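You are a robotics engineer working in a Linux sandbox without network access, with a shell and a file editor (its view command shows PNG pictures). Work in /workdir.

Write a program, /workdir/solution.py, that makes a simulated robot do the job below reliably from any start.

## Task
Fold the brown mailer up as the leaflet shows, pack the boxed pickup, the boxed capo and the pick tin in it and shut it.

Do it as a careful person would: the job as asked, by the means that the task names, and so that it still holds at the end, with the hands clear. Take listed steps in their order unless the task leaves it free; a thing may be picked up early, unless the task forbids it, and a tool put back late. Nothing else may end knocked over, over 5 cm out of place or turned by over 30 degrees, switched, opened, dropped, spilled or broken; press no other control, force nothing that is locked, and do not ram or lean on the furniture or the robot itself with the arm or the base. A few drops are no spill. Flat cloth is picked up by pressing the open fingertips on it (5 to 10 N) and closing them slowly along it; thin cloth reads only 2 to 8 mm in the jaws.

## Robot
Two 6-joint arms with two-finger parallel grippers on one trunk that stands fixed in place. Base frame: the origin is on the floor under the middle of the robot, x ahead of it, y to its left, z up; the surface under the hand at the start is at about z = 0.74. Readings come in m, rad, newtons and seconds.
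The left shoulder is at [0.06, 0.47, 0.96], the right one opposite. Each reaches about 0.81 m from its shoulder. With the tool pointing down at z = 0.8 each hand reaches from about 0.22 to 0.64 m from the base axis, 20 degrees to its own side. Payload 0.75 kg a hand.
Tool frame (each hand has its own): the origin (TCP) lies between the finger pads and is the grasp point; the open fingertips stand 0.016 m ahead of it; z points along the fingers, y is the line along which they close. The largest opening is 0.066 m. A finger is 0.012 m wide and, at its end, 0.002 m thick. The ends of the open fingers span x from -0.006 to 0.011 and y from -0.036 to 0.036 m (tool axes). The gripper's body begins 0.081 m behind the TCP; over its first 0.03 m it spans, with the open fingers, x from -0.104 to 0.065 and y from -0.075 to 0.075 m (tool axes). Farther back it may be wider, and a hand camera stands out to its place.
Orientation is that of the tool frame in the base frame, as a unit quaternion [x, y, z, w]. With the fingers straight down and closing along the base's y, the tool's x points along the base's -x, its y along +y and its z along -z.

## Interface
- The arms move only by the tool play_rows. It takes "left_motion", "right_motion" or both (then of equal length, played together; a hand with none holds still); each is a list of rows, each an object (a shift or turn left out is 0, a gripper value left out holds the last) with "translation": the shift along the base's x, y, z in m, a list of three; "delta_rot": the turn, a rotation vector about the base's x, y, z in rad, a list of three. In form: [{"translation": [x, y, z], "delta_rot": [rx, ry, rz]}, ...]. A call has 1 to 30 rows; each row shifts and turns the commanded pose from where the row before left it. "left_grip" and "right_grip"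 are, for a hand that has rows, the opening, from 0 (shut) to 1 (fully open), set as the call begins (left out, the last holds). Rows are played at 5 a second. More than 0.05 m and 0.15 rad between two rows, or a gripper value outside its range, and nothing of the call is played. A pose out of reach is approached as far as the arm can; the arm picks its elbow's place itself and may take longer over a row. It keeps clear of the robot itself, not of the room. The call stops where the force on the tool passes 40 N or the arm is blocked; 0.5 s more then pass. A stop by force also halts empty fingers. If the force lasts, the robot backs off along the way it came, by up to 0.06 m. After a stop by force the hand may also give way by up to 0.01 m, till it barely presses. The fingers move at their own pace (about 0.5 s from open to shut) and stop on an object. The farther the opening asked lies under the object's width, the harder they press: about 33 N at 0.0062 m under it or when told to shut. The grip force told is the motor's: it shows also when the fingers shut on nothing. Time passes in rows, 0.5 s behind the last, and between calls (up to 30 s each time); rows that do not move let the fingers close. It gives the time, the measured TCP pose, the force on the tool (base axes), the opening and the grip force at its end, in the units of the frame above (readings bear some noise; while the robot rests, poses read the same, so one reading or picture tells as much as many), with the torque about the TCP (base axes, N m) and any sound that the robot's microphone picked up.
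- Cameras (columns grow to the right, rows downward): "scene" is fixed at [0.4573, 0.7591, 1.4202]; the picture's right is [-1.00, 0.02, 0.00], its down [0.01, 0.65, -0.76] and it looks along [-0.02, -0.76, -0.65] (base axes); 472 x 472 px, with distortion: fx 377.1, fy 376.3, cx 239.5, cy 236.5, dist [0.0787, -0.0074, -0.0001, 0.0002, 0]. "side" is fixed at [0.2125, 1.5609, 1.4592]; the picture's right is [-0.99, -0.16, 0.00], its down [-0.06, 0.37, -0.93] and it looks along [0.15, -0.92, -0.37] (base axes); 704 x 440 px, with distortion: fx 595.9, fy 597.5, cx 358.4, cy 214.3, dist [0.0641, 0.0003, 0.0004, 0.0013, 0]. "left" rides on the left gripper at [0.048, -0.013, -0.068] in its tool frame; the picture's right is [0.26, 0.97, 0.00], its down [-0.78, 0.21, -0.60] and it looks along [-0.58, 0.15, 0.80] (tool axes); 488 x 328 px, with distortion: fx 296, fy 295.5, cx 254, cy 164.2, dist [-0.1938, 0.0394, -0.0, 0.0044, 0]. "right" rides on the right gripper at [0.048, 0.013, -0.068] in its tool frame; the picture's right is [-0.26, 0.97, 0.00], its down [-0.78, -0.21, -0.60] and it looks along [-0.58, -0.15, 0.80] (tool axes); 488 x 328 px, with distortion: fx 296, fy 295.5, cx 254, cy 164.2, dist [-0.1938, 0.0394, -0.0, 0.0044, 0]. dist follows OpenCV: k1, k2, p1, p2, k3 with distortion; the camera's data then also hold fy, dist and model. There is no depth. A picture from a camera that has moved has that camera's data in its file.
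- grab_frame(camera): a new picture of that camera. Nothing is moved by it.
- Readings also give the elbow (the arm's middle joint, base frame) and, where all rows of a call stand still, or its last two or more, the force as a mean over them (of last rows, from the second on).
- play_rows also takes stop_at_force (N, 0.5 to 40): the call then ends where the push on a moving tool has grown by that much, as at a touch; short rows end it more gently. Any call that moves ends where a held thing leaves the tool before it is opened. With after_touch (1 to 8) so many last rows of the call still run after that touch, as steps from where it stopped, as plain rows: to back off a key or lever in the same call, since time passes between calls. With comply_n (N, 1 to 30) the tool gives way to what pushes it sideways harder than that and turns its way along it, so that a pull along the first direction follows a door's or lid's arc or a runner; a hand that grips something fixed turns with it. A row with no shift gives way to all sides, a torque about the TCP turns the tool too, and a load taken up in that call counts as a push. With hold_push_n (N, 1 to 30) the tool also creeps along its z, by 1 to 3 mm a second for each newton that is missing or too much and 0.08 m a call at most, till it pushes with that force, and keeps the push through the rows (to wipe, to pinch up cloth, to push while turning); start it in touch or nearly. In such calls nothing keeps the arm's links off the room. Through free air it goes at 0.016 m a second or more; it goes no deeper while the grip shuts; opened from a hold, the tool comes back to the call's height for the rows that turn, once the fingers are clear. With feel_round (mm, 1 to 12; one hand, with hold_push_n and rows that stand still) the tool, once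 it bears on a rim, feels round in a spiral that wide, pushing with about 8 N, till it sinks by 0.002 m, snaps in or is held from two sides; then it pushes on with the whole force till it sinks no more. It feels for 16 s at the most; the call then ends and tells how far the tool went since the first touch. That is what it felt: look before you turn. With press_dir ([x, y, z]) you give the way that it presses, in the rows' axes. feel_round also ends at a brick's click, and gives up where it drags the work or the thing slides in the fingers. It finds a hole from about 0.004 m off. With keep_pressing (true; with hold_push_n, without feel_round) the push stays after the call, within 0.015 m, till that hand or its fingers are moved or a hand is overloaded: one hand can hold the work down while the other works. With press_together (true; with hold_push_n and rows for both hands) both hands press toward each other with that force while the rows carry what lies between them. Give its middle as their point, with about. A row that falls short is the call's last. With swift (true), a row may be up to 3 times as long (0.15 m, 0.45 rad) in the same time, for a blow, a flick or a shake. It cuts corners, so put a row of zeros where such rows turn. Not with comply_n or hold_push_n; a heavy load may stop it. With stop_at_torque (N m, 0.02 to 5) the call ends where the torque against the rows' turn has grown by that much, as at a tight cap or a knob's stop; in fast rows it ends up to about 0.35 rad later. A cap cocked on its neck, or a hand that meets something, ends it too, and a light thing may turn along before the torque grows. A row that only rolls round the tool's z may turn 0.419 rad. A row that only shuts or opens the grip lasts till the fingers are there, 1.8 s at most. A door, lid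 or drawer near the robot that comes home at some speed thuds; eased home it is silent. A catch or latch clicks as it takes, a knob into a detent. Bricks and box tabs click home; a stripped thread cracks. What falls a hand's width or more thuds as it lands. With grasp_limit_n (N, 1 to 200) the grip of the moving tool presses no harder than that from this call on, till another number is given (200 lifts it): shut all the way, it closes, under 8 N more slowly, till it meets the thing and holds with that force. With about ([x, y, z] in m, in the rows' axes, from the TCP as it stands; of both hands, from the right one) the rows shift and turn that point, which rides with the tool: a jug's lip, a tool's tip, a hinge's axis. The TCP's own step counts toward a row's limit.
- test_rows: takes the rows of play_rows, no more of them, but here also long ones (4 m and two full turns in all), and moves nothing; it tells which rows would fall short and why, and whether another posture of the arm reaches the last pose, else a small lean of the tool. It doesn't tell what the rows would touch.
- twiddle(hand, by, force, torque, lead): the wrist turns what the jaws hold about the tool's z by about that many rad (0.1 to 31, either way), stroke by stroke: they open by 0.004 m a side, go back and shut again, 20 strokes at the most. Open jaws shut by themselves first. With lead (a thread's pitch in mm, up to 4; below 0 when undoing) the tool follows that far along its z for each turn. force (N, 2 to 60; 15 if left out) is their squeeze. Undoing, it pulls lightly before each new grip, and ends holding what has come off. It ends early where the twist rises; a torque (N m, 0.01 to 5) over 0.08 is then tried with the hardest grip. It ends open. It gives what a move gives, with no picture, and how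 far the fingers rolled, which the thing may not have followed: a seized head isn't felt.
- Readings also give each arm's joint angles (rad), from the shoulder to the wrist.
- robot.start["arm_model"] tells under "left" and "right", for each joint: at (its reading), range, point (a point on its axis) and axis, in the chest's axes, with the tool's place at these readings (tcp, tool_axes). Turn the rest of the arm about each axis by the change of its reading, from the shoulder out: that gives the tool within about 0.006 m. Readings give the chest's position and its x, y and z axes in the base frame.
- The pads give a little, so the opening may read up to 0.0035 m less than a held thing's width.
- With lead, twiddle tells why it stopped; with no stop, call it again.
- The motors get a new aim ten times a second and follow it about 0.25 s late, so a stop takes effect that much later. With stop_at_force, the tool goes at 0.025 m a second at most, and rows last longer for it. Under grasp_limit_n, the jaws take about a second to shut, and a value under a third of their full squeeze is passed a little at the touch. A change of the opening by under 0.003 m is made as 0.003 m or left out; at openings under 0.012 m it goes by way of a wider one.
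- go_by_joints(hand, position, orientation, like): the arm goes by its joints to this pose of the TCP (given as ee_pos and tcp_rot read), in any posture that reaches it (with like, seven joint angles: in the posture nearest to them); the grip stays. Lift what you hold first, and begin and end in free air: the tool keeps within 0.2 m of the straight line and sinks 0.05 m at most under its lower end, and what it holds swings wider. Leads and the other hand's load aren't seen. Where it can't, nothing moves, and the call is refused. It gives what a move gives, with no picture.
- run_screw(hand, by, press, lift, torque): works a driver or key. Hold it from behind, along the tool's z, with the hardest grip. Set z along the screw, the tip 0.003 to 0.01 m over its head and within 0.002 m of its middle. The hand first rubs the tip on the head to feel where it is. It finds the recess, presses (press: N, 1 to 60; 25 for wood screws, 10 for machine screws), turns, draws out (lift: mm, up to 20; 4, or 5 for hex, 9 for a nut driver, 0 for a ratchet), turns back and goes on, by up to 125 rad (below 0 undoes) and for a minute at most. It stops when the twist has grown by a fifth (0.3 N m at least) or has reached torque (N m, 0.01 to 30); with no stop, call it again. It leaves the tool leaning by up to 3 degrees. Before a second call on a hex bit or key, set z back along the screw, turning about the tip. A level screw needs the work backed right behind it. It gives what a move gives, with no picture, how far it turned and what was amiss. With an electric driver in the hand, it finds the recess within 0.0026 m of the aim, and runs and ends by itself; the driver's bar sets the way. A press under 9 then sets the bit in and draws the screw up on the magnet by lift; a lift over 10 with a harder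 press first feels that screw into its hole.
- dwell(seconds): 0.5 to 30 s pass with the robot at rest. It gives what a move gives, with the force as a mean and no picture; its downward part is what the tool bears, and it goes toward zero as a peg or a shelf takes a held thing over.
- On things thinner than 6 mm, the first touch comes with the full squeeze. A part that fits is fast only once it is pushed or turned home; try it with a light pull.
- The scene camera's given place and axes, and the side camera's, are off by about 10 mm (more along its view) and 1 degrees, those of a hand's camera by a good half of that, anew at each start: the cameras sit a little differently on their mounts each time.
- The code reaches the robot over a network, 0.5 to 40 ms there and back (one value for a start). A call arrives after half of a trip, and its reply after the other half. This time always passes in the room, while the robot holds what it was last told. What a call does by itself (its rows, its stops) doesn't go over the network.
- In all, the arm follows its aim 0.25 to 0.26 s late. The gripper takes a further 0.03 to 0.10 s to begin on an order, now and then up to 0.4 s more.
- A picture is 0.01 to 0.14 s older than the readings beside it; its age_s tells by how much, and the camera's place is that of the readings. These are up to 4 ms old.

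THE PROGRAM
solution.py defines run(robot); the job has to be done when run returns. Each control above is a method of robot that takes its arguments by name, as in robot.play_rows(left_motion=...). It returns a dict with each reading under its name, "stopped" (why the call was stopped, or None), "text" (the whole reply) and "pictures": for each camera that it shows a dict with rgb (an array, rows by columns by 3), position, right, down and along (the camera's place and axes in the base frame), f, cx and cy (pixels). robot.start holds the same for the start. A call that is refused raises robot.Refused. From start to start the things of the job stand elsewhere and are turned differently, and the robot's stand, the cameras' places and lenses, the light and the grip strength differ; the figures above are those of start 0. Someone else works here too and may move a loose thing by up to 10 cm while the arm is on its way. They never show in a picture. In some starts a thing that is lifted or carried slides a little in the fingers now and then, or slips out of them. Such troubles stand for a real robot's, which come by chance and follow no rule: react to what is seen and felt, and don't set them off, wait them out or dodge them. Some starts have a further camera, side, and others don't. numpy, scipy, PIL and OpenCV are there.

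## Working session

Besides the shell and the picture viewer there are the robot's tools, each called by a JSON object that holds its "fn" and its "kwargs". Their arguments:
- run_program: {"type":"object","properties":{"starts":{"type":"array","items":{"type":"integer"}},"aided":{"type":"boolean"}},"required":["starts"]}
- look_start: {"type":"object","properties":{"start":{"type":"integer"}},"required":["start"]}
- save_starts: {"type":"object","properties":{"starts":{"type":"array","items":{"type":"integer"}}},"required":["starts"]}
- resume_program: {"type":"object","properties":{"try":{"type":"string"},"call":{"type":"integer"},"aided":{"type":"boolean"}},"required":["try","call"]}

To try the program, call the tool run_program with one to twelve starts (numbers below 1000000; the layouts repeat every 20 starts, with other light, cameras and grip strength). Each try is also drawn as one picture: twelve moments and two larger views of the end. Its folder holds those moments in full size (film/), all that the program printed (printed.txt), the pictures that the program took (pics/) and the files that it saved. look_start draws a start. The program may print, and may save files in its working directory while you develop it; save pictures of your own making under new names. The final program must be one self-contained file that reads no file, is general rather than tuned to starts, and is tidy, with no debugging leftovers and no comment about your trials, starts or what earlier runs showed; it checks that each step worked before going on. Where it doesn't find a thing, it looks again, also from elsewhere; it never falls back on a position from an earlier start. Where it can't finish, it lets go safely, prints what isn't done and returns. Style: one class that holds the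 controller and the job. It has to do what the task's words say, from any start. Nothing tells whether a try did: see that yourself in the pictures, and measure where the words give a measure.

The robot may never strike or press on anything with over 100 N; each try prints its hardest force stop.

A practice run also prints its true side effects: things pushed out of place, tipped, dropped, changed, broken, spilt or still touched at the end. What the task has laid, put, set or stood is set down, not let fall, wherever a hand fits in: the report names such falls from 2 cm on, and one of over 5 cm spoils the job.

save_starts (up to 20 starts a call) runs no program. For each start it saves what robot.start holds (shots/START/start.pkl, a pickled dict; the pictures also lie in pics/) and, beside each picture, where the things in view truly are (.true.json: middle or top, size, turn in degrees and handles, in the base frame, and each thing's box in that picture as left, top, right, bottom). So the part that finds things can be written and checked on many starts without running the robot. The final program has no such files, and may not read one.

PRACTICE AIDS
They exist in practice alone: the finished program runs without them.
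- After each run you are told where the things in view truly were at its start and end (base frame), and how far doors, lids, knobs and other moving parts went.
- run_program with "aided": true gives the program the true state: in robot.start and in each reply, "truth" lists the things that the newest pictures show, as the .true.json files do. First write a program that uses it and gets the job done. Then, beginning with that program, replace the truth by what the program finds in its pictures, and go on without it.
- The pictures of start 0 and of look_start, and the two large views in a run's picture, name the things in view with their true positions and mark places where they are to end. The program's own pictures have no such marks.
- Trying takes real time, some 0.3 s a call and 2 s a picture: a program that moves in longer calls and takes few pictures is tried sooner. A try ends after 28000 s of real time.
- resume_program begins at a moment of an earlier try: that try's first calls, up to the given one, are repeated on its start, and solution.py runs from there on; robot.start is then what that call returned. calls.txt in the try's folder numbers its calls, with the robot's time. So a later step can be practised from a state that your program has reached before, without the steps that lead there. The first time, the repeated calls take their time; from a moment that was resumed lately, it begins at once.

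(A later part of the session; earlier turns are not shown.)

```bash
cd /workdir; cat src/a_head.py src/b_arm.py
```

```text
"""Fold a roll-end mailer from its flat blank, pack three goods in it and shut it.

Lengths are in mm and angles in degrees, but joint angles in rad. A pose is a 4 x 4 matrix; a hand's
pose has the tool's axes and its origin between the fingertips. The mailer's frame lies on the table
under the middle of its floor, with y toward the lid.
"""
import cv2
import numpy as np
from scipy.spatial.transform import Rotation

X, Y, UP = np.eye(3)
HANDS = ('left', 'right')
SIDE = {'left': -1, 'right': 1}
OTHER = {'left': 'right', 'right': 'left'}
TABLE = 740.0
OPEN = 66.0


class Trouble(Exception):
    """A step did not work."""


def unit(v):
    v = np.asarray(v, float)
    return v / np.linalg.norm(v, axis=-1, keepdims=True)


def cos_sin(angle):
    return np.cos(np.radians(angle)), np.sin(np.radians(angle))


def pose_of(rot=np.eye(3), origin=(0, 0, 0)):
    shape = np.broadcast_shapes(np.shape(rot)[:-2], np.shape(origin)[:-1])
    pose = np.zeros(shape + (4, 4))
    pose[..., :3, :3], pose[..., :3, 3], pose[..., 3, 3] = rot, origin, 1
    return pose


def shift(*by):
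    return pose_of(origin=np.asarray(by[0] if len(by) == 1 else by, float))


def spin(axis, angle, about=(0, 0, 0)):
    """The turn by an angle about a line."""
    c, s = cos_sin(np.asarray(angle)[..., None, None])
    cross = np.cross(np.eye(3), unit(axis))
    rot = np.eye(3) + s * cross + (1 - c) * cross @ cross
    return pose_of(rot, np.asarray(about, float) - rot @ np.asarray(about, float))


def apply(pose, points):
    return np.asarray(points, float) @ np.swapaxes(pose[..., :3, :3], -1, -2) + (
        pose[..., None, :3, 3] if pose.ndim > 2 else pose[:3, 3])


def inverse(pose):
    return np.linalg.inv(pose)


def turn_between(a, b):
    return Rotation.from_matrix(b[:3, :3] @ a[:3, :3].T).as_rotvec()


def blend(a, b, part):
    rot = Rotation.from_rotvec(turn_between(a, b) * part).as_matrix() @ a[:3, :3]
    return pose_of(rot, a[:3, 3] + part * (b[:3, 3] - a[:3, 3]))


def on_table(x, y, yaw):
    return shift(np.stack([x, y, np.full(np.shape(x), TABLE)], -1)) @ spin(UP, yaw)


def spot_of(pose):
    return np.array([pose[0, 3], pose[1, 3], np.degrees(np.arctan2(pose[1, 0], pose[0, 0]))])


def hand_pose(tip, camera, lean=0, toward=0):
    """Fingers down with the camera's side at one bearing, then leant toward another."""
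    x = np.array([*cos_sin(camera), 0])
    upright = pose_of(np.c_[x, np.cross(-UP, x), -UP])
    return shift(tip) @ spin([*cos_sin(toward + 90), 0], lean) @ upright


# The blank: for each panel its parent, a point of its crease, the way it points and its outline.
def oblong(x0, x1, y0, y1):
    return [(x0, y0), (x1, y0), (x1, y1), (x0, y1)]


def cut_out():
    ear = [(100, 64.3), (153.5, 64.3), (158.5, 69), (158.5, 113), (133, 126), (100, 128.3)]
    wing = [(92.8, 133), (102, 134.5), (112, 138.7), (122, 145.5), (132, 155.5), (143, 169), (153, 183.5),
            (153, 222.3), (92.8, 243.5)]
    panels = {
        'floor': (None, (0, 0), (0, 1), oblong(-103.2, 103.2, -61.6, 61.6)),
        'front': ('floor', (0, -61.6), (0, -1), oblong(-100, 100, -130.7, -61.6)),
        'back': ('floor', (0, 61.6), (0, 1), oblong(-100, 100, 61.6, 130.5)),
        'lid': ('back', (0, 130.5), (0, 1), oblong(-92.8, 92.8, 130.5, 250.2)),
        'tuck': ('lid', (0, 250.2), (0, 1), [(-88.5, 250.2), (88.5, 250.2), (88.5, 300), (85, 308.5), (76, 312.3),
                                             (-76, 312.3), (-85, 308.5), (-88.5, 300)])}
    for name, side in SIDE.items():
        for part, parent, crease, outline in (
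                ('front ear', 'front', 100, np.multiply(ear, (1, -1))), ('back ear', 'back', 100, ear),
                ('wing', 'lid', 92.8, wing), ('outer', 'floor', 103.2, oblong(103.2, 172.4, -62.3, 62.3)),
                ('top', name + ' outer', 172.4, oblong(172.4, 179.1, -55.5, 55.5)),
                ('inner', name + ' top', 179.1, oblong(179.1, 244.5, -55.5, 55.5))):
            panels[f'{name} {part}'] = parent, (side * crease, 0), (side, 0), np.multiply(outline, (side, 1))
    return panels


PANELS = cut_out()
CARD = 3.0


def crease(name, angle):
    """What folding a panel by an angle does to it, in the axes of the flat blank."""
    _, point, way, _ = PANELS[name]
    return spin(np.cross([*way, 0], UP), angle, [*point, CARD / 2])


def panel_poses(folds):
    poses = {None: np.eye(4)}
    for name, (parent, *_) in PANELS.items():
        poses[name] = poses[parent] @ crease(name, folds[name]) if folds.get(name) else poses[parent]
    return poses


def grip_at(x, y, bearing, camera):
    """A pinch on the flat blank: the fingers point along a bearing, the camera to their left (1) or right (-1)."""
    along = np.array([*cos_sin(bearing), 0])
    side = camera * np.cross(UP, along)
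    return pose_of(np.c_[side, np.cross(along, side), along], (x, y, CARD / 2))


# The arms: waist, shoulder, elbow, forearm roll, wrist pitch and wrist roll.
TCP_TO_TIP = shift(2.5, 0, 16)
WRIST_TO_TOOL = np.array([[0, 0, 1.0], [0, 1, 0], [-1, 0, 0]])
JOINT_STIFFNESS = np.array([75, 265, 227, 14, 37, 14.0]) * 1000
JOINT_SAG = np.array([0, 0.042, 0.021, 0.07, 0.055, 0]) / 1000
JOINT_FRICTION = np.array([0.0028, 0, 0.0073, 0.0027, 0.0034, 0.003])
SHOULDER_FRICTION = 0.03 / 1000
BEYOND_REACH = -0.1
PLATFORM_EDGE, PLATFORM_TOP = 180, 833
GRIPPER_BLOCKS = np.array([((-27, -76, -118), (23, 76, -91)), ((35, -34, -108), (60, 34, -84)),
                           ((-118, -30, -153), (-27, 30, -106)), ((-35, -35, -246), (30, 35, -118))], float)
GRIPPER_CORNERS = np.array([(x, y, z) for block in GRIPPER_BLOCKS
                            for x in block[:, 0] for y in block[:, 1] for z in block[:, 2]])


class MailerPacker:
    """The controller of both arms, and the job."""

    def __init__(self, robot):
        self.robot = robot
        self.reading = robot.start
        self.shoulder, self.links, self.limits = {}, {}, {}
        for hand in HANDS:
            self.read_arm_model(hand, robot.start['arm_model'][hand])
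        self.offset = {hand: np.zeros(6) for hand in HANDS}
        self.bias = {hand: np.zeros(6) for hand in HANDS}
        self.push = {hand: np.zeros(3) for hand in HANDS}
        self.sent, self.goal, self.aim, self.lag = {}, {}, {}, {}
        self.box = np.eye(4)
        self.folds = dict.fromkeys(PANELS, 0.0)

    # ---- kinematics

    def read_arm_model(self, hand, model):
        chest = np.array(self.reading['chest position']) * 1000
        points = np.array(model['point']) * 1000 + chest
        tcp = np.array(model['tcp']) * 1000 + chest
        self.shoulder[hand] = points[1]
        self.links[hand] = np.linalg.norm([points[3] - points[1], points[5] - points[3], tcp - points[5]], axis=1)
        tool = Rotation.from_matrix(np.transpose(model['tool_axes'])).as_matrix()
        zero = self.joints(hand, pose_of(tool, tcp) @ TCP_TO_TIP) - np.delete(model['at'], 2)
        self.limits[hand] = np.delete(model['range'], 2, axis=0) + (zero * [0, 1, 1, 0, 0, 0])[:, None]

    def joints(self, hand, pose):
        """The joint angles for poses of the fingertips; the elbow's is negative out of reach."""
        upper, fore, tool = self.links[hand]
        wrist = (pose @ inverse(TCP_TO_TIP))[..., :3, 3] - tool * pose[..., :3, 2] - self.shoulder[hand]
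        far = np.linalg.norm(wrist, axis=-1)
        bend = np.arccos(np.clip((far ** 2 - upper ** 2 - fore ** 2) / (2 * upper * fore), -1, 1))
        waist = np.arctan2(wrist[..., 1], wrist[..., 0])
        dip = -np.arcsin(wrist[..., 2] / far) - np.arctan2(fore * np.sin(bend), upper + fore * np.cos(bend))
        forearm = spin(UP, np.degrees(waist)) @ spin(Y, np.degrees(dip + bend))
        m = np.swapaxes(forearm[..., :3, :3], -1, -2) @ pose[..., :3, :3] @ WRIST_TO_TOOL.T
        return np.stack([waist, dip, bend - np.maximum(0, far - upper - fore) / 100,
                         np.arctan2(m[..., 1, 0], -m[..., 2, 0]), np.arccos(np.clip(m[..., 0, 0], -1, 1)),
                         np.arctan2(m[..., 0, 1], m[..., 0, 2])], -1)

    def chain(self, hand, joints):
        """The pose of the fingertips, and each joint's axis and place."""
        rot, place, axes, places = np.eye(3), self.shoulder[hand], [], []
        upper, fore, tool = self.links[hand]
        for axis, angle, length in zip((UP, Y, Y, X, Y, X), joints, (0, upper, fore, 0, 0, tool)):
            axes.append(rot @ axis)
            places.append(place)
            rot = rot @ cv2.Rodrigues(axis * angle)[0]
            place = place + length * rot[:, 0]
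        return pose_of(rot @ WRIST_TO_TOOL, place) @ TCP_TO_TIP, np.array(axes), np.array(places)

    def slack(self, hand, poses):
        """How much room (about in rad) a run of poses leaves to the arm's limits and to its platform."""
        q = self.joints(hand, poses)
        q[..., 5] = np.unwrap(q[..., 5], axis=-1)
        low, high = self.limits[hand].T
        corners = apply(poses, GRIPPER_CORNERS)
        platform = np.maximum(corners[..., 0] - PLATFORM_EDGE, corners[..., 2] - PLATFORM_TOP).min(-1)
        return np.min([high[1] - q[..., 1], (q[..., 2] - 0.25) / 2, high[2] - q[..., 2], 2.4 - abs(q[..., 3]),
                       high[4] - q[..., 4], q[..., 4] - 0.1, high[5] - abs(q[..., 5]), (platform - 12) / 200],
                      axis=(0, -1))

    # ---- readings

    def read_pose(self, hand):
        rot = Rotation.from_quat(self.reading[hand + '_tcp_rot']).as_matrix()
        return pose_of(rot, np.array(self.reading[hand + '_ee_pos']) * 1000) @ TCP_TO_TIP

    def read_joints(self, hand):
        return self.joints(hand, self.read_pose(hand))

    def tip(self, hand):
        """Where the fingertips truly are."""
        return self.chain(hand, self.read_joints(hand) + self.offset[hand])[0]

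    def width(self, hand):
        return self.reading[hand + '_gripper_width'] * 1000

    def call(self, control, **arguments):
        reply = getattr(self.robot, control)(**arguments)
        if 'left_ee_pos' in reply:
            self.reading = reply
        return reply

    def wait(self, seconds):
        self.call('dwell', seconds=seconds)

    # ---- motion

    def give(self, hand, joints):
        """Each joint's sag, the band in which its friction holds it, and its lever on the fingertips."""
        pose, axes, places = self.chain(hand, joints)
        weight = np.cross(axes, pose[:3, 3] - 116 * pose[:3, 2] - places)[:, 2]
        band = JOINT_FRICTION + SHOULDER_FRICTION * abs(weight) * np.eye(6)[1]
        return weight * JOINT_SAG + self.bias[hand], band, np.cross(axes, pose[:3, 3] - places)

    def resume(self, hand, sent):
        """Take up control of a hand from where it stands."""
        joints = self.read_joints(hand)
        sag, band, _ = self.give(hand, joints)
        self.sent[hand], self.goal[hand], self.aim[hand] = sent, self.tip(hand), joints
        self.push[hand] = np.zeros(3)
        self.lag[hand] = np.clip((self.joints(hand, sent) - joints - sag) / band, -1, 1)

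    def order(self, hand, pose, push):
        """The pose to send, so that the soft arm comes to a pose and pushes there with a force."""
        joints = self.joints(hand, pose) - self.offset[hand]
        sag, band, levers = self.give(hand, joints)
        aim = joints + levers @ push / JOINT_STIFFNESS
        self.lag[hand] = np.clip(self.lag[hand] + (aim - self.aim[hand]) / 0.0012, -1, 1)
        self.goal[hand], self.aim[hand], self.push[hand] = pose, aim, push
        return self.chain(hand, aim + sag + band * self.lag[hand])[0]

    def rows_to(self, hand, pose, count):
        a, b = self.sent[hand] @ inverse(TCP_TO_TIP), pose @ inverse(TCP_TO_TIP)
        self.sent[hand] = pose
        return [{'translation': ((b - a)[:3, 3] / count / 1000).tolist(),
                 'delta_rot': (turn_between(a, b) / count).tolist()}] * count

    def steps_between(self, a, b, step, turn):
        return int(np.ceil(max(np.linalg.norm((b - a)[:3, 3]) / step,
                               np.degrees(np.linalg.norm(turn_between(a, b))) / turn, 1e-6)))

    def move_hands(self, ways, step=25, turn=6, push=None, grip=None, squeeze=None, least=1):
        """Lead one hand or both through poses, of which each has as many; a push grows along the first leg."""
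        rows = {hand: [] for hand in ways}
        for leg in zip(*ways.values()):
            begin = {hand: (self.goal[hand], self.push[hand]) for hand in ways}
            count = max(least, *(self.steps_between(begin[hand][0], pose, step, turn) for hand, pose in zip(ways, leg)))
            for part in np.arange(1, count + 1) / count:
                orders = {}
                for hand, pose in zip(ways, leg):
                    start, force = begin[hand]
                    if push is not None:
                        force = force + part * (np.asarray(push, float) - force)
                    pose = blend(start, pose, part)
                    if self.slack(hand, pose[None]) < BEYOND_REACH:
                        raise Trouble(f'the {hand} hand cannot reach {pose[:3, 3].round()}')
                    orders[hand] = self.order(hand, pose, force)
                split = max(self.steps_between(self.sent[hand], pose, 46, 8.4) for hand, pose in orders.items())
                for hand, pose in orders.items():
                    rows[hand] += self.rows_to(hand, pose, split)
        for first in range(0, len(next(iter(rows.values()))), 30):
            arguments = {hand + '_motion': rows[hand][first:first + 30] for hand in ways}
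            if grip is not None:
                arguments.update({hand + '_grip': grip / OPEN for hand in ways}, grasp_limit_n=squeeze or 200)
            stopped = self.call('play_rows', **arguments)['stopped']
            if stopped:
                for hand in ways:
                    self.resume(hand, self.read_pose(hand))
                if squeeze and 'left the tool' in stopped:
                    return
                raise Trouble(f'the arm was stopped: {stopped}')

    def move(self, hand, *way, **how):
        self.move_hands({hand: way or [self.goal[hand]]}, **how)

    def correct(self, hand):
        """Take out what the model of sag and friction has missed."""
        if np.linalg.norm((self.tip(hand) - self.goal[hand])[:3, 3]) > 1:
            joints = self.read_joints(hand)
            error = self.aim[hand] - joints
            sag, band, _ = self.give(hand, joints)
            strain = self.joints(hand, self.sent[hand]) - joints - sag
            self.lag[hand] = np.where(abs(error) > 0.0015, np.sign(error), self.lag[hand])
            short = (np.sign(error) == np.sign(strain)) & (abs(strain) > band)
            self.bias[hand] += short * 0.6 * np.clip(strain - band * self.lag[hand], -0.005, 0.005)
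            self.move(hand)

    def go_home(self, hand):
        pose = hand_pose((330, -300 * SIDE[hand], 950), 180)
        tcp = pose @ inverse(TCP_TO_TIP)
        self.call('go_by_joints', hand=hand, position=(tcp[:3, 3] / 1000).tolist(),
                  orientation=Rotation.from_matrix(tcp[:3, :3]).as_quat().tolist())
        self.resume(hand, pose)

    def raised(self, hand, pose, height):
        """A pose over the given one that the arm can take, leaning more toward its shoulder if it must."""
        high = shift(UP * max(0, TABLE + height - pose[2, 3])) @ pose
        axis = np.cross(UP, self.shoulder[hand] - high[:3, 3])
        tries = np.array([spin(axis, angle, high[:3, 3]) @ high for angle in (0, 5, -5, 10, -10, 15, 20, 30, 40)])
        return tries[np.argmax(np.minimum(self.slack(hand, tries[:, None]), 0.06))]

    def travel(self, hand, pose, height=110, grip=None):
        """Go up, across and down to a pose, turning the wrist the way that its joints allow."""
        a, b = self.raised(hand, self.goal[hand], height), self.raised(hand, pose, height)
        qa, qb = self.joints(hand, a), self.joints(hand, b)
        way = [a]
        count = int(abs(qb - qa).max() / 0.12) + 1
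        for part in np.arange(1, count + 1) / count:
            rot = self.chain(hand, qa + part * (qb - qa))[0][:3, :3]
            way.append(self.raised(hand, pose_of(rot, blend(a, b, part)[:3, 3]), 0))
        self.move(hand, *way, step=40, turn=7.5, push=(0, 0, 0))
        self.move(hand, pose, step=30, grip=grip)

    def park(self, hand):
        y = max(330, self.box[1, 3] + 270) if hand == 'left' else -280
        self.travel(hand, hand_pose((350, y, 930), 180), height=150)
```

```bash
cd /workdir; cat src/c_ops.py d2/devsub.py d2/j1.py
```

```text
    # ---- holding and moving the mailer

    def touch_down(self, hand, pose):
        """Lower the hand past a pose until something holds it up; gives the pose where that is."""
        for depth in np.arange(2, 13, 1.5):
            self.move(hand, shift(-depth * UP) @ pose, step=3)
            above = self.tip(hand)[2, 3] - self.goal[hand][2, 3]
            if above > 1.8:
                return shift(above * UP) @ self.goal[hand]
        raise Trouble(f'the {hand} hand touched nothing')

    def hold(self, hand, pose, force):
        """Press on the card with the shut fingertips."""
        self.travel(hand, shift(10 * UP) @ pose, grip=0)
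        self.correct(hand)
        self.move(hand, self.touch_down(hand, pose), push=-force * UP, least=3)

    def let_go(self, hand, grip=None, back=50):
        self.move(hand, push=(0, 0, 0), grip=grip, least=2)
        self.move(hand, self.goal[hand] @ shift(0, 0, -back), step=15)

    def on_panel(self, panel, grip, folds=None):
        """The pose of a hand that has this grip on a panel, with some folds changed."""
        return self.box @ panel_poses({**self.folds, **(folds or {})})[panel] @ grip

    def pinch(self, hand, pose, wide=36, back=40):
        self.travel(hand, pose @ shift(0, 0, -back), grip=wide)
        self.correct(hand)
        self.move(hand, pose, step=10)
        self.move(hand, grip=0, least=4)
        self.peek('pinch', hand)  #DEV

    def turn(self, hand, panel, grip, fold, angle, step=7):
        """Change a fold with a hand that has pinched a panel."""
        angles = np.linspace(self.folds[fold], angle, int(abs(angle - self.folds[fold]) / step) + 2)[1:]
        self.move(hand, *(self.on_panel(panel, grip, {fold: a}) for a in angles), turn=7.5)
        self.folds[fold] = angle

    def slide(self, spot, pose_for):
        """Take the mailer to a spot with the hands that hold it."""
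        start = spot_of(self.box)
        count = int(max(abs(spot - start) / (12, 12, 3))) + 1
        boxes = [on_table(*(start + part * (spot - start))) for part in np.arange(1, count + 1) / count]
        self.move_hands({hand: [place(box) for box in boxes] for hand, place in pose_for.items()})
        self.box = boxes[-1]

    def carry(self, hand, spot):
        grip = inverse(self.box) @ self.goal[hand]
        self.slide(spot, {hand: lambda box: box @ grip})

    def easy_pose(self, hand, point):
        """A pose at a point that leans toward the hand's shoulder as much as its reach needs."""
        x, y, _ = self.shoulder[hand] - point
        bearing = np.degrees(np.arctan2(y, x))
        return hand_pose(point, bearing, np.clip((np.hypot(x, y) - 490) / 5, 0, 48), bearing)

    def drag(self, spot):
        """Move the flat blank with the fingertips of both hands."""
        points = {'left': (-70, 0, CARD), 'right': (205, 0, CARD)}
        for hand, point in points.items():
            self.hold(hand, self.easy_pose(hand, apply(self.box, point)), 5)
            points[hand] = apply(inverse(self.box), self.goal[hand][:3, 3])
        self.slide(spot, {hand: lambda box, hand=hand: self.easy_pose(hand, apply(box, points[hand])) for hand in HANDS})
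        for hand in HANDS:
            self.let_go(hand)

    # ---- folding a panel up from the table

    def close_lightly(self, hand, pose, force):
        """Make a small move while the jaws close with a light force, and wait until they are still."""
        before = self.width(hand)
        self.move(hand, pose, step=2, grip=20, squeeze=force)
        while before - self.width(hand) > 0.6:
            before = self.width(hand)
            self.wait(0.5)

    def catch_edge(self, hand, finger, length, force, spring):
        """Bend a flat panel past its springy range by the friction of one fingertip, which the jaws keep on its edge."""
        tilt = 7
        for attempt in range(5):
            outside = finger(0, length + 5, tilt, OPEN)
            self.travel(hand, shift(9 * UP) @ outside, height=15 if attempt else 90, grip=OPEN)
            self.correct(hand)
            self.box = shift(UP * (self.touch_down(hand, outside) - outside)[2, 3]) @ self.box
            low = finger(0, length - 3, tilt, OPEN)
            for rise in np.arange(-1.5, 4.5, 0.8):
                self.close_lightly(hand, shift(rise * UP) @ low, force)
            width = self.width(hand)
            off = self.goal[hand] @ inverse(finger(3, length, tilt, width))
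            for angle in np.arange(5.5, spring + 24, 2.5):
                self.close_lightly(hand, off @ finger(angle, length, tilt + max(0, angle - 20) / 3, width), force)
                self.line.append(f'{angle:.0f}:{self.now.get(self.watch, 0):.0f}/{self.width(hand):.0f}/{self.reading[hand + "_gripper_force"]:.0f}')  #DEV
                if self.width(hand) < 24:
                    break
            self.move(hand, grip=OPEN, least=2)
            self.move(hand, finger(angle, length + 10, 15, OPEN), finger(10, length + 10, 15, OPEN), step=10)
            self.peek('caught', hand)  #DEV
            if angle > spring + 14:
                return
        raise Trouble('the edge did not come up')

    def fold_flat(self, hand, panel, along, length, camera, top, lean, seconds, force=3):
        """Fold a panel that lies on the table up and over to a top angle, so that it comes to rest upright."""
        _, point, way, _ = PANELS[panel]
        frame = shift(*np.add(point, along), 0) @ spin(UP, np.degrees(np.arctan2(way[1], way[0])))
        self.watch = panel  #DEV

        def finger(angle, radius, tilt, width=36):
            place = spin(Y, -angle) @ shift(radius, 0, 0) @ spin(Y, angle + tilt)
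            return self.box @ frame @ place @ shift(-width / 2, 0, 0) @ hand_pose((0, 0, 0), camera)

        self.catch_edge(hand, finger, length, force, 28 if 'top' in panel else 11)
        tilt = 8 if 'top' in panel else 24
        self.move(hand, finger(5, length + 20, tilt), grip=36, step=8)
        self.move(hand, finger(1.5, length + 5, tilt), step=4)
        self.correct(hand)
        self.move(hand, *(finger(angle, length, tilt) @ shift(0, 0, np.interp(angle, (8, 25, 66), (7, 13, 21)))
                          for angle in np.linspace(8, 90 - tilt, 8)), step=2.5)
        self.peek('up', hand)  #DEV
        sweep = [finger(angle, length - 21, np.interp(angle, (90, 125), (tilt, lean))) for angle in np.linspace(95 - tilt, top - 4, 10)]
        self.move(hand, *sweep, step=7)
        self.peek('top', hand)  #DEV
        self.wait(seconds)
        self.move(hand, *sweep[::-1], shift(30 * UP) @ finger(70, length - 15, 24), step=12)
        self.folds[panel] = min(0.65 * (top - 11), 85 if 'top' in panel else 99)
        self.peek('free', hand)  #DEV


import pickle, sys, traceback
np.set_printoptions(precision=1, suppress=True, linewidth=200)
DQ = {33: {'left': [-.5, .3, -.4, 2.1, .5, -.7], 'right': [.3, 0, -.1, -1.4, 1.4, .6]}}
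SHORT = {'front wall': 'front', 'back wall': 'back', 'lid': 'lid', 'tuck flap': 'tuck'}
for _s in HANDS:
    SHORT.update({f'{_s} {a}': f'{_s} {b}' for a, b in (('front ear', 'front ear'), ('back ear', 'back ear'), ('lid wing', 'wing'),
                  ('outer wall', 'outer'), ('wall top', 'top'), ('inner wall', 'inner'))})
def brief(n): return ''.join(w[0] for w in n.split()).upper() if ' ' in n else n[0].upper()
class Dev(MailerPacker):
    def begin(s):
        s.log = []; s.n = 0; s.truth = {}; s.now = {}; s.line = []; s.take(s.robot.start)
    def take(s, r):
        for t in r.get('truth') or []:
            s.truth[t['name']] = t
            if 'now' in t and t['name'][13:] in SHORT: s.now[SHORT[t['name'][13:]]] = t['now']
    def call(s, control, **k):
        r = super().call(control, **k); s.n += 1; s.take(r)
        e = {a: b for a, b in r.items() if a not in ('pictures', 'text')}
        e.update(control=control, goal=dict(s.goal), box=s.box, folds=dict(s.folds), n=s.n, offset=dict(s.offset), where=[f.name for f in traceback.extract_stack()[:-1] if 'solution' in f.filename][1:])
        if control == 'grab_frame': e['pic'] = (k['camera'], r['pictures'][k['camera']])
        for w in ('click', 'thud', 'crack'):
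            if w in r.get('text', ''): print('SOUND', s.n, [l for l in r['text'].split('\n') if w in l][0][-90:])
        s.log.append(e); return r
    def true_box(s):
        m = s.truth['brown mailer']; return on_table(m['centre'][0] * 1000, m['centre'][1] * 1000, m['yaw'])
    def trace(s, hand):
        p = apply(inverse(s.box), s.tip(hand)[:3, 3]); s.line.append(f'{p[2]:.1f}/{s.width(hand):.0f}')
    def peek(s, tag, *cams):
        if s.line: print('   ', ' '.join(s.line[i] for i in range(len(s.line)) if i % 3 == 0 or i == len(s.line) - 1)); s.line = []
        old = getattr(s, 'old', {})
        for c in cams:
            s.call('grab_frame', camera=c); s.log[-1]['tag'] = tag
        m = s.truth['brown mailer']; d = spot_of(inverse(s.box) @ s.true_box())
        t = ' '.join(f'{brief(k)}={v:.0f}' for k, v in s.now.items() if abs(v - old.get(k, 0)) > 1.5)
        s.old = dict(s.now)
        h = ''.join(f" w{s.width(c):.1f} e{(s.box[:3,:3].T @ (s.tip(c) - s.goal[c])[:3, 3]).round()}" for c in cams if c in HANDS)
        print(f"{s.n} {tag}: box{d.round()}{' tilt%d' % m['tilt'] if m['tilt'] else ''} {t}{h}")
    def locate(s, tag='at', *cams):
        s.peek(tag, *(cams or ['scene'])); s.box = s.true_box(); s.folds.update(s.now)
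    def check(s, name):
        s.wait(.5)
        pickle.dump({k: v for k, v in s.__dict__.items() if k not in ('robot', 'log')}, open(f'ck_{name}.pkl', 'wb'))
        print('CHECK', name, s.n, f"t={s.reading['clock']:.0f}", spot_of(s.box).round(), ' '.join(f'{brief(k)}={v:.0f}' for k, v in s.now.items() if abs(v) > 1.5))
def start_dev(cls, robot):
    d = cls.__new__(cls); todo = STAGES
    if RESUME:
        d.__dict__.update(pickle.load(open(f'/workdir/runs/{RESUME[0]}/ck_{RESUME[1]}.pkl', 'rb'))); d.robot = robot; d.log = []
        todo = STAGES[[f.__name__ for f in STAGES].index(RESUME[1]) + 1:]
    else:
        d.__init__(robot); d.begin(); d.offset = {h: np.radians(v) for h, v in DQ[33].items()}; d.box = d.true_box()
        for h in HANDS: d.go_home(h)
    names = [f.__name__ for f in todo]
    return d, todo[:names.index(UNTIL) + 1] if UNTIL in names else todo
def run(robot):
    d, todo = start_dev(Dev, robot)
    try:
        for f in todo:
            f(d); d.check(f.__name__)
    except Trouble as e:
        print('TROUBLE', d.n, e, [f.name for f in traceback.extract_tb(e.__traceback__)][1:]); d.peek('end', 'scene', 'side', 'left', 'right')
    finally:
        pickle.dump(d.log, open('log.pkl', 'wb'))
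RESUME = UNTIL = None
def drag(d):
    d.drag(np.array([295,190,-95]));d.park('left');d.locate()
def ears(d):
    d.hold('right',d.box@hand_pose((75,92,CARD),0,30,0),13);d.locate()
    d.fold_flat('left','left back ear',(0,92),58.5,90,152,24,15);d.let_go('right');d.park('right')
    d.hold('left',d.box@hand_pose((-45,92,CARD),270,18,240),13);d.locate()
    d.fold_flat('right','right back ear',(0,92),58.5,-90,156,33,15);d.park('right');d.let_go('left')
def rhook(d):
    d.hold('left',d.box@hand_pose((-45,0,CARD),180,20,180),13);d.locate()
    d.fold_flat('right','right top',(0,0),72.1,-90,174,25,5,2);d.park('right');d.let_go('left');d.park('left')
def lhook(d):
    d.hold('right',d.box@hand_pose((60,0,CARD),0,30,0),13);d.locate()
    d.fold_flat('left','left top',(0,0),72.1,90,174,20,5,2);d.let_go('right');d.park('right')
def carry(d,x,y,w):
    d.pinch('left',d.on_panel('left inner',grip_at(-222,0,0,1)));d.carry('left',np.array([x,y,w]));d.let_go('left',30);d.locate()
def front(d):
    carry(d,356,150,-55)
    d.hold('left',d.box@hand_pose((70,52,CARD),300,30,120),15);d.locate()
    d.fold_flat('right','front',(70,0),69.1,-90,152,35,15,force=3.5);d.park('right');d.let_go('left');d.park('left');d.locate('front','scene','side')
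STAGES=[drag,ears,rhook,lhook,front];RESUME=("034_start33","drag")
```

```bash
cd /workdir; cat d2/j2.py; echo ------; cat d2/dry.py d2/lg.py d2/ang.py d2/tt.py d2/sheet.py; echo -----; cat d2/opt.py; ls -la runs/042_start33 runs/042_start33/film | head -50
```

```text
def drag(d):pass
def probe(d,panel,along,length,camera,tilt,force,pre,grow,angles,hand='left',press=1.5):
    _, point, way, _ = PANELS[panel]
    frame = d.box @ shift(*np.add(point, along), 0) @ spin(UP, np.degrees(np.arctan2(way[1], way[0])))
    def finger(a,r,t,width):
        c,s=cos_sin(a);return frame @ shift(r*c,0,1+r*s) @ spin(Y, t) @ shift(-width / 2, 0, 0) @ hand_pose((0, 0, 0), camera)
    last=panel.replace('top','inner')
    def st(tag):
        d.call('grab_frame',camera=hand);w=d.width(hand);f={k:v for k,v in d.now.items() if k[:4]==panel[:4]}
        p=apply(inverse(d.box@panel_poses(f)[last])@d.tip(hand),(0,w/2*np.sign(camera)*(1 if hand=='left' else 1),0))
        print(f"{tag} r{abs(p[0]):.1f} t{p[2]:.1f} w{w:.0f} N{d.reading[hand+'_gripper_force']} a{d.now[panel]:.0f},{d.now[last]:.0f}",end=' | ')
    print('\n',tilt,force,pre,grow,end=': ')
    o=finger(0,length+6,tilt,OPEN);d.travel(hand,shift(8*UP)@o,height=20 if d.goal[hand][2,3]<800 else 90,grip=OPEN);d.correct(hand)
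    low=d.touch_down(hand,shift(-UP)@o);inw=-frame[:3,0]
    low=shift(pre*inw-press*UP)@low;d.move(hand,low,step=4)
    for rise in np.arange(0,7,.7):d.close_lightly(hand,shift(rise*UP)@low,force=force)
    st('c');w=d.width(hand);off=(d.goal[hand]-finger(4,length,tilt,w))[:3,3]*(1,1,0)+1.5*inw
    for a in angles:
        d.close_lightly(hand,shift(off)@finger(a,length,tilt+grow*(a-4),w),force=force,step=3)
        if a>=20:st(a)
        if d.width(hand)<22:break
    ok=d.width(hand)>22
    d.move(hand,grip=OPEN,least=2);d.move(hand,shift(-4*inw)@d.goal[hand]);return ok
def tests(d):
    d.hold('right',d.box@hand_pose((60,0,CARD),0,30,0),12);d.locate()
    A=list(range(6,34,2))+[37,40,44,48]
    probe(d,'left top',(0,0),72.1,90,11,1.5,7,.25,A) or probe(d,'left top',(0,0),72.1,90,6,1.5,7,0,A)
    d.let_go('right');d.park('right');d.hold('left',d.box@hand_pose((-45,0,CARD),180,20,180),12);d.locate()
    probe(d,'right top',(0,0),72.1,-90,6,1.5,7,0,[8,12,16,24,32,40,48],'right')
STAGES=[drag,tests];RESUME=('034_start33','drag')
------
"""dry run of solution.py's STAGES: reach slack, hand-hand and hand-card clearance"""
import sys,pickle,json,glob,numpy as np,runpy,traceback,cv2,collections
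from scipy.spatial import cKDTree
G=runpy.run_path('/workdir/solution.py');globals().update({k:v for k,v in G.items() if k!='__name__'})
MailerPacker.move_hands.__globals__['BEYOND_REACH']=-99
def grid(a,b,c,d,e,f,s=9):
    return np.stack(np.meshgrid(*[np.linspace(p,q,max(2,int(abs(q-p)/s)+1)) for p,q in((a,b),(c,d),(e,f))]),-1).reshape(-1,3)
_C={}
def parts(w):
    w=round(w/2)*2
    if w not in _C:
        P={}
        for g,n in((1,'f+'),(-1,'f-')):
            P[n]=np.vstack([grid(-3.5-26.5*min(1,d/64),8.5+18.5*min(1,d/64),g*w/2,g*(w/2+2+min(d,64)*.3),16-d,16-d) for d in np.arange(0,91,6)])
        P['rail']=grid(-25,25,-76,76,-75,-102);P['cam']=grid(38,62,-34,34,-68,-92);P['house']=grid(-115,-25,-30,30,-90,-137);P['wrist']=grid(-30,30,-35,35,-102,-230,14)
        _C[w]=(np.vstack(list(P.values()))-[2.5,0,16],np.array([k for k,v in P.items() for _ in v]))
    return _C[w]
def edges(o):
    o=cv2.convexHull(np.array(o,np.float32))[:,0].astype(float);d=np.roll(o,-1,0)-o;n=unit(np.c_[d[:,1],-d[:,0]]);return n,(n*o).sum(1)
ED={k:edges(v[3]) for k,v in PANELS.items()}
def clear(folds,pose,w,lim=10,skip=()):
    """pose in box frame"""
    P,N=parts(w);P=apply(pose,P);out={}
    for n,T in panel_poses(folds).items():
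        if n is None or n in skip or (abs(T-np.eye(4)).max()<.02):continue
        Q=apply(inverse(T),P);d=np.hypot(np.maximum(0,(Q[:,:2]@ED[n][0].T-ED[n][1]).max(1)),np.maximum(0,abs(Q[:,2]-1.5)-1.5));i=d.argmin()
        if d[i]<lim:out[N[i]+':'+brief(n)]=round(d[i])
    m=np.char.str_len(N)>2;i=P[m,2].argmin()
    if P[m][i,2]<lim:out[N[m][i]+':table']=round(P[m][i,2])
    return out
def apart(a,wa,b,wb):
    (P,N),(Q,M)=parts(wa),parts(wb);d,i=cKDTree(apply(a,P)).query(apply(b,Q));j=d.argmin();return round(d[j]),str(N[i[j]]),str(M[j])
class Dry(Dev):
    rec=[];w={'left':66,'right':66};quiet=True
    def call(s,control,**k):
        s.n+=1;return {'stopped':None}
    def go_home(s,h):s.goal[h]=s.sent[h]=hand_pose((330,-300*SIDE[h],950),180);s.push[h]=np.zeros(3)
    def tip(s,h):return s.goal[h]
    def width(s,h):return s.w[h]
    def touch_down(s,h,pose):s.move(h,pose);return pose
    def move_hands(s,ways,**k):
        if k.get('grip') is not None:
            for h in ways:s.w[h]=58 if (k.get('squeeze') or 200)<5 and k['grip']>10 else k['grip']
        super().move_hands(ways,**k)
    def order(s,h,pose,push):
        s.goal[h],s.push[h]=pose,push;st=[f for f in traceback.extract_stack() if 'solution' in f.filename]
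        s.rec.append(dict(tag=f'{st[0].name}:{st[0].lineno-L0} {st[1].name}'+('~' if any(f.name=='travel' for f in st) else ''),h=h,goal=dict(s.goal),w=dict(s.w),box=s.box,folds=dict(s.folds)));return pose
    def peek(s,*a):pass
    def trace(s,*a):pass
    def locate(s,*a):pass
    def check(s,*a):pass
L0=[i for i,l in enumerate(open('/workdir/solution.py')) if l.startswith('RESUME = UNTIL')][0]+1
def fresh(n=13):
    class R:start=pickle.load(open(f'/workdir/shots/{n}/start.pkl','rb'))
    R.start['truth']=[t for f in glob.glob(f'/workdir/shots/{n}/pics/*.true.json') for t in json.load(open(f))['things']]
    return start_dev(Dry,R)
def report(d,rec,every=2,only=None):
    S=collections.OrderedDict()
    for r in rec:S.setdefault((r['tag'],r['h']),[]).append(r)
    for (tag,h),R in S.items():
        if only and not any(o in tag for o in only):continue
        sl=d.slack(h,np.array([r['goal'][h] for r in R])[:,None]).min();ap=(99,);cl={}
        for r in R[::every]+R[-1:]:
            a,b=r['goal']['left'],r['goal']['right']
            if np.linalg.norm((a-b)[:3,3])<380:ap=min(ap,apart(a,r['w']['left'],b,r['w']['right']))
            for k,v in clear(r['folds'],inverse(r['box'])@r['goal'][h],r['w'][h]).items():cl[k]=min(v,cl.get(k,99))
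        if sl<.04 or ap[0]<35 or cl:print(tag,h[0],f'slack {sl:.2f}' if sl<.04 else '',ap if ap[0]<35 else '',' '.join(f'{k}={v}' for k,v in cl.items()))
if __name__=='__main__':
    d,todo=fresh()
    try:
        for f in todo:f(d)
    except Trouble as e:print('TROUBLE',e,[(f.name,f.lineno-L0) for f in traceback.extract_tb(e.__traceback__)][1:3])
    report(d,d.rec,only=sys.argv[1:]);print('calls',d.n)
import sys,pickle,glob,numpy as np
G={};exec(open('/workdir/src/a_head.py').read()+'\n\n'+open('/workdir/src/b_arm.py').read(),G);globals().update(G)
np.set_printoptions(precision=1,suppress=True,linewidth=200)
def load(run):
    L=pickle.load(open(sorted(glob.glob(f'/workdir/runs/{run}*'))[0]+'/log.pkl','rb'))
    class R:start=pickle.load(open('/workdir/shots/13/start.pkl','rb'))
    return L,MailerPacker(R)
if __name__=='__main__':
    L,P=load(sys.argv[1]);h=sys.argv[2];a,b=map(int,sys.argv[3].split(':'))
    for e in L:
        if a<=e['n']<=b and 'left_ee_pos' in e:
            P.reading=e;P.offset=e['offset'];B=inverse(e['box']);t=B@P.tip(h);g=B@e['goal'][h]
            print(e['n'],e['control'][0],t[:3,3],'e',(t-g)[:3,3],np.degrees(turn_between(g,t)),'w%.1f'%P.width(h),e[h+'_gripper_force'],(B[:3,:3]@e[h+'_contact_force']).round())
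import sys,pickle,glob
L=pickle.load(open(sorted(glob.glob(f'/workdir/runs/{sys.argv[1]}*'))[0]+'/log.pkl','rb'));h=sys.argv[2];a,b=map(int,sys.argv[3].split(':'));names=sys.argv[4:]
last=None
for e in L:
    if a<=e['n']<=b and 'left_ee_pos' in e:
        T={t['name'][13:]:t.get('now') for t in e.get('truth',[]) if t['name'].startswith('brown')}
        s=','.join('?' if T.get(n) is None else f'{T[n]:.0f}' for n in names)+f"/{e[h+'_gripper_width']*1000:.0f}"
        if s!=last:print(f"{e['n']}:{s}",end=' ')
        last=s
print()
import sys;sys.path.insert(0,'/workdir/d2')
from lg import *
SHORT = {'front wall': 'front', 'back wall': 'back', 'lid': 'lid', 'tuck flap': 'tuck'}
for _s in HANDS:
    SHORT.update({f'{_s} {a}': f'{_s} {b}' for a, b in (('front ear', 'front ear'), ('back ear', 'back ear'), ('lid wing', 'wing'),('outer wall', 'outer'), ('wall top', 'top'), ('inner wall', 'inner'))})
L,P=load(sys.argv[1]);h=sys.argv[2];a,b=map(int,sys.argv[3].split(':'));pan=sys.argv[4];sg=int(sys.argv[5]);f={}
for e in L:
    for t in e.get('truth',[]):
        if t['name'][13:] in SHORT:f[SHORT[t['name'][13:]]]=t['now']
    if 'left_ee_pos' in e and a<=e['n']<=b:
        P.reading=e;P.offset=e['offset'];w=P.width(h);B=inverse(e['box'])
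        t=inverse(e['box']@panel_poses(f)[pan])@P.tip(h)
        print(e['n'],'a%.1f'%f[pan],apply(t,(0,sg*w/2,0)),'w%.1f N%.1f'%(w,e[h+'_gripper_force']),'e',(B@P.tip(h)-B@e['goal'][h])[:3,3])
import sys,pickle,cv2,numpy as np,glob
run=sorted(glob.glob(f'/workdir/runs/{sys.argv[1]}*'))[0]
L=pickle.load(open(run+'/log.pkl','rb'))
P=[(f"{l['n']} {l.get('tag','')}",)+l['pic']+(l['box'],l['n']) for l in L if 'pic' in l]
if len(sys.argv)<3:print([(p[0],p[1][:2]) for p in P]);sys.exit()
N=[int(i) for i in sys.argv[2].split(',')] if ':' not in sys.argv[2] else range(*map(int,sys.argv[2].split(':')))
sel=[p for p in P if p[4] in N]
sys.path.insert(0,'/workdir/dev');from vis0 import proj
out=[];W,H=480,340;span=float(sys.argv[3]) if len(sys.argv)>3 else .55
for tag,c,p,box,_ in sel:
    im=p['rgb'][...,::-1]
    if c in('left','right'):im=cv2.resize(cv2.rotate(im,cv2.ROTATE_180),(W,322));im=np.vstack([im,np.zeros((H-322,W,3),np.uint8)])
    else:
        ce=box[:3,3]/1000+box[:3,1]*.03+[0,0,.06]
        u=proj(p,ce);k=W/(span*p['f']/np.linalg.norm(ce-p['position']))
        im=cv2.warpAffine(im,np.array([[k,0,W/2-k*u[0]],[0,k,H/2-k*u[1]]]),(W,H),flags=cv2.INTER_CUBIC)
    im=(255*(im/255.)**.75).astype(np.uint8);cv2.putText(im,f'{tag} {c}',(4,H-6),0,.55,(0,255,255),2);out.append(im)
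n=min(3 if len(out)in(5,6,9) else 4,len(out))
while len(out)%n:out.append(out[0]*0)
cv2.imwrite('/workdir/tmp/a.png',np.vstack([np.hstack(out[i:i+n]) for i in range(0,len(out),n)]))
-----
import sys;sys.path.insert(0,'/workdir/d2')
from dry import *
import itertools
BOARD=[(427,-228,-81),(342,-239,-84),(549,-134,132),(327,-102,-75),(396,-128,154),(401,-183,-132),(385,-267,-73),(387,-156,-51),(389,-200,65),(370,-270,-90),(400,-150,-80),(373,-173,-25),(327,-234,-164),(432,-286,-87),(345,-277,113),(362,-189,-60),(431,-162,14),(379,-253,92),(328,-129,80),(382,-201,-110)]
LEAF=np.array([(.75,.37,.72,-.06),(.65,.34,.69,-.1),(.35,.65,.655,.22),(.70,.56,.66,.11),(.75,.53,.79,.1),(.65,.65,.66,.17),(.64,.46,.66,.08),(.64,.35,.58,-.06),(.76,.4,.79,-.06),(.61,.4,.66,-.03),(.69,.53,.75,.04),(.69,.4,.60,-.02),(.68,.45,.58,-.08),(.655,.33,.72,-.1),(.67,.41,.655,-.03),(.565,.65,.69,-.02),(.70,.49,.71,.07),(.70,.28,.67,-.15),(.68,.62,.72,.2),(.57,.52,.655,.08)])*1000
for n in range(20):
    for f in glob.glob(f'/workdir/shots/{n}/pics/*.true.json'):
        for t in json.load(open(f))['things']:
            if t['name']=='red goods board':BOARD[n]=(t['centre'][0]*1000,t['centre'][1]*1000,t['yaw'])
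def spots(xs=(240,420,10),ys=(40,360,15),ws=(-150,-19,10)):
    return np.stack(np.meshgrid(np.arange(*xs),np.arange(*ys),np.arange(*ws),indexing='ij'),-1).reshape(-1,3).astype(float)
def outline(folds):
    T=panel_poses(folds);P=[]
    for n,v in PANELS.items():
        o=np.array(v[3],float);o=np.vstack([o,(o+np.roll(o,1,0))/2]);P.append(apply(T[n],np.c_[o,np.full(len(o),1.5)]))
    return np.vstack(P)
def room(S,*folds):
    """layouts x spots: clearance in mm"""
    P=np.vstack([outline(f) for f in folds]);_,i=np.unique((P/12).round(),axis=0,return_index=True);P=P[i]
    W=apply(on_table(*S.T),P)[...,:2];z=P[:,2];out=[]
    plat=(W[:,z>22,0]-180).min(1) if (z>22).any() else np.full(len(S),99.)
    for b,l in zip(BOARD,LEAF):
        c,s=cos_sin(b[2]);Q=W[:,z<40]-b[:2];d=np.maximum(abs(Q@[c,s])-65,abs(Q@[-s,c])-110).min(1)
        a,e=l[:2],l[2:];t=unit(e-a);n=np.array([t[1],-t[0]]);Q=W-a
        lf=np.maximum(Q@n+z*.6,np.maximum(-Q@t,Q@t-np.linalg.norm(e-a))).min(1)
        out.append(np.minimum(np.minimum(d,lf),plat+10))
    return np.array(out)
def reach(d,h,S,poses):
    poses=np.array(poses).reshape(-1,4,4);B=on_table(*S.T)
    return np.concatenate([d.slack(h,B[i:i+2000,None]@poses[None]) for i in range(0,len(S),2000)])
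def traj(d,fn,h,n=10):
    d.rec.clear();d.box=on_table(330,170,-70);fn();R=[r for r in d.rec if r['h']==h and '~' not in r['tag']]
    P=np.array([inverse(r['box'])@r['goal'][h] for r in R]);w=[r['w'][h] for r in R]
    return P,w,R
def keys(P,n=8):
    f=np.c_[P[:,:3,3],P[:,:3,:3].reshape(-1,9)*200];i=[0];D=np.linalg.norm(f-f[0],axis=1)
    while len(i)<n and D.max()>8:i.append(D.argmax());D=np.minimum(D,np.linalg.norm(f-f[i[-1]],axis=1))
    return P[sorted(i)]
def swept(P,w):
    C=np.vstack([apply(p,parts(x)[0]) for p,x in zip(P,w)]);_,i=np.unique((C/6).round(),axis=0,return_index=True);return cKDTree(C[i])
def holders(tree,folds,points,gap=25,leans=(0,15,30,40,50),cams=range(0,360,30),tows=range(0,360,30)):
    out=[];H=parts(0)[0][::3]
    for (x,y),cam,lean,tow in itertools.product(points,cams,leans,tows):
        if lean==0 and tow:continue
        p=hand_pose((x,y,3),cam,lean,tow);Q=apply(p,H);high=Q[:,2]>45;dd=tree.query(Q,distance_upper_bound=60)[0]
        g=min(dd[high].min(),dd[~high].min()+10,60)
        if g>=gap and not any(clear(f,p,0,8) for f in folds):out.append(((x,y,cam,lean,tow),p,round(g)))
    return out
def summary(S,ok):
    if not ok.any():return 'none'
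    return ' '.join(f'{a}:{S[ok,i].min():.0f}..{S[ok,i].max():.0f}' for i,a in enumerate('xyw'))
def rank(d,S,Rm,okw,h,Hs,top=4,m=.04):
    S=S[okw];Rm=Rm[:,okw];res=[]
    if not len(S):print('  no spot');return
    for key,p,g in Hs:
        ok=reach(d,h,S,[p])>m
        if ok.any():res.append((round(np.sort(Rm[:,ok].max(1))[:3].mean()),int(ok.sum()),g,key,summary(S,ok),np.sort(Rm[:,ok].max(1))[:4].round()))
    for r in sorted(res,key=lambda r:-(min(r[0],40)+np.log(r[1])*8+min(r[2],40)*.7))[:top]:print('  ',*r)
def why(d,h,spot,poses):
    for p in poses:
        w=on_table(*spot)@p;q=d.joints(h,w);c=apply(w,GRIPPER_CORNERS);pl=np.maximum(c[:,0]-180,c[:,2]-833).min()
        print(p[:3,3].round(),np.array2string(q,precision=2),'plat',round(pl),'slack %.2f'%d.slack(h,w[None]))
runs/042_start33:
total 17232
drwxr-xr-x  4 agent agent     4096 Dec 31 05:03 .
drwxr-xr-x 49 agent agent     4096 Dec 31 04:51 ..
-rw-r--r--  1 agent agent     6247 Jan  1  1970 calls.txt
-rw-r--r--  1 agent agent    10350 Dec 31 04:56 ck_ears.pkl
-rw-r--r--  1 agent agent    10517 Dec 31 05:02 ck_lhook.pkl
-rw-r--r--  1 agent agent    10562 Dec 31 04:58 ck_rhook.pkl
drwxr-xr-x  2 agent agent     4096 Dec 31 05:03 film
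-rw-r--r--  1 agent agent  1088610 Jan  1  1970 film.png
-rw-r--r--  1 agent agent 16458876 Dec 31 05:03 log.pkl
drwxr-xr-x  2 agent agent     4096 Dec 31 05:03 pics
-rw-r--r--  1 agent agent     1976 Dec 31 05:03 printed.txt
-rw-r--r--  1 agent agent    28415 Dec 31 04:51 solution.py

runs/042_start33/film:
total 2196
drwxr-xr-x 2 agent agent   4096 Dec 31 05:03 .
drwxr-xr-x 4 agent agent   4096 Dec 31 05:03 ..
-rw-r--r-- 1 agent agent 191067 Jan  1  1970 00_29s.png
-rw-r--r-- 1 agent agent 181638 Jan  1  1970 01_48s.png
-rw-r--r-- 1 agent agent 181492 Jan  1  1970 02_66s.png
-rw-r--r-- 1 agent agent 183747 Jan  1  1970 03_106s.png
-rw-r--r-- 1 agent agent 182903 Jan  1  1970 04_120s.png
-rw-r--r-- 1 agent agent 182301 Jan  1  1970 05_150s.png
-rw-r--r-- 1 agent agent 185192 Jan  1  1970 06_188s.png
-rw-r--r-- 1 agent agent 181917 Jan  1  1970 07_232s.png
-rw-r--r-- 1 agent agent 181366 Jan  1  1970 08_276s.png
-rw-r--r-- 1 agent agent 182632 Jan  1  1970 09_330s.png
-rw-r--r-- 1 agent agent 185569 Jan  1  1970 10_391s.png
-rw-r--r-- 1 agent agent 195094 Jan  1  1970 11_420s.png
```

```bash
cd /workdir; cat runs/042_start33/printed.txt | cut -c1-260; head -30 runs/042_start33/calls.txt | cut -c1-200; wc -l runs/042_start33/calls.txt
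```

```text
27 at: box[ 1. -1.  0.] 
    6:4/54/2 13:12/48/2 20:20/48/3 26:5/20/0
56 caught: box[ 2. -0.  0.] LBE=5 w65.6 e[-1. -0. -1.]
60 up: box[ 2. -0.  0.] LBE=61 w35.8 e[-3. -2. -1.]
62 top: box[ 2. -0.  0.] LBE=150 w35.6 e[-2.  0. -0.]
65 free: box[ 2. -0.  0.] LBE=91 w35.6 e[-2. -2. -2.]
75 at: box[-0. -3.  0.] 
    6:9/49/2 13:22/43/2 20:18/39/2 28:29/39/4 33:36/39/2
109 caught: box[-2.  1.  2.] RBE=13 w66.0 e[ 1. -1. -5.]
114 up: box[-2.  1.  2.] RBE=57 w36.2 e[ 3.  4. -3.]
116 top: box[-2.  1.  2.] RBE=152 w36.0 e[1. 3. 0.]
119 free: box[-2.  1.  2.] RBE=92 w36.0 e[-2. -1. -1.]
CHECK ears 124 t=188 [288. 172. -88.] RBE=92 LBE=90
130 at: box[0. 2. 2.] 
    6:-0/62/2 13:2/63/2 20:5/63/3 28:9/63/3 36:14/63/3 43:22/63/3 50:25/63/2
165 caught: box[-3.  0.  1.] RT=8 RI=8 w65.6 e[ 0.  1. -2.]
171 up: box[-3.  0.  1.] RO=12 RT=36 RI=27 w35.8 e[ 4.  3. -2.]
173 top: box[-3.  0.  1.] RO=-0 RT=155 RI=23 w35.6 e[1. 3. 0.]
176 free: box[-3.  0.  1.] RT=91 RI=12 w35.6 e[-0.  0. -2.]
CHECK rhook 183 t=271 [290. 172. -86.] RBE=92 LBE=90 RT=91 RI=12
189 at: box[33. -3.  2.] 
    6:0/63/2 13:3/62/2 20:6/63/2 28:11/63/3 33:-0/19/0
220 caught: box[ 2. -1.  1.]  w66.0 e[-2. -1. -1.]
    6:0/61/2 13:3/61/4 20:6/61/2 28:10/61/3 36:16/61/3 43:21/61/1 46:29/21/0
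257 caught: box[ 3. -1.  1.] LI=5 LT=10 w66.0 e[-4. -1.  0.]
263 up: box[ 3. -1.  1.] LO=12 LI=19 LT=43 w36.2 e[-4. -0. -1.]
265 top: box[ 3. -1.  1.] LO=-0 LI=23 LT=155 w36.0 e[-3. -0. -1.]
268 free: box[ 3. -1.  1.] LI=11 LT=91 w36.0 e[-1. -1.  1.]
CHECK lhook 273 t=385 [289. 139. -84.] RBE=92 LBE=90 RT=91 LI=11 LT=91 RI=12
280 pinch: box[ 3. -1.  1.]  w0.0 e[-1. -1. -1.]
284 at: box[-19. -65. -28.] 
290 at: box[ 1. -0.  0.] 
TROUBLE 292 the arm was stopped: stopped in row 2 (right hand): the arm was blocked (arm near the robot's body); the commanded pose is now the measured one ['front', 'fold_flat', 'catch_edge', 'travel', 'move', 'move_hands']
296 end: box[ 0. -0.  0.]  w0.0 e[1. 1. 0.] w65.0 e[0. 0. 0.]
1 2.2 s go_by_joints
2 3.5 s go_by_joints
3 6.3 s play_rows
4 7.6 s play_rows
5 8.3 s play_rows
6 9.7 s play_rows
7 10.8 s play_rows
8 13.6 s play_rows
9 14.9 s play_rows
10 15.6 s play_rows
11 16.9 s play_rows
12 18.1 s play_rows
13 21.2 s play_rows
14 22.2 s play_rows
15 23.5 s play_rows
16 24.4 s play_rows
17 25.8 s play_rows
18 28.1 s play_rows
19 28.8 s play_rows
20 28.9 s grab_frame
21 29.9 s dwell
22 32.2 s play_rows
23 33.7 s play_rows
24 34.4 s play_rows
25 35.7 s play_rows
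26 36.9 s play_rows
27 36.9 s grab_frame
28 39.2 s play_rows
29 40.4 s play_rows
30 41.3 s play_rows
296 runs/042_start33/calls.txt
```

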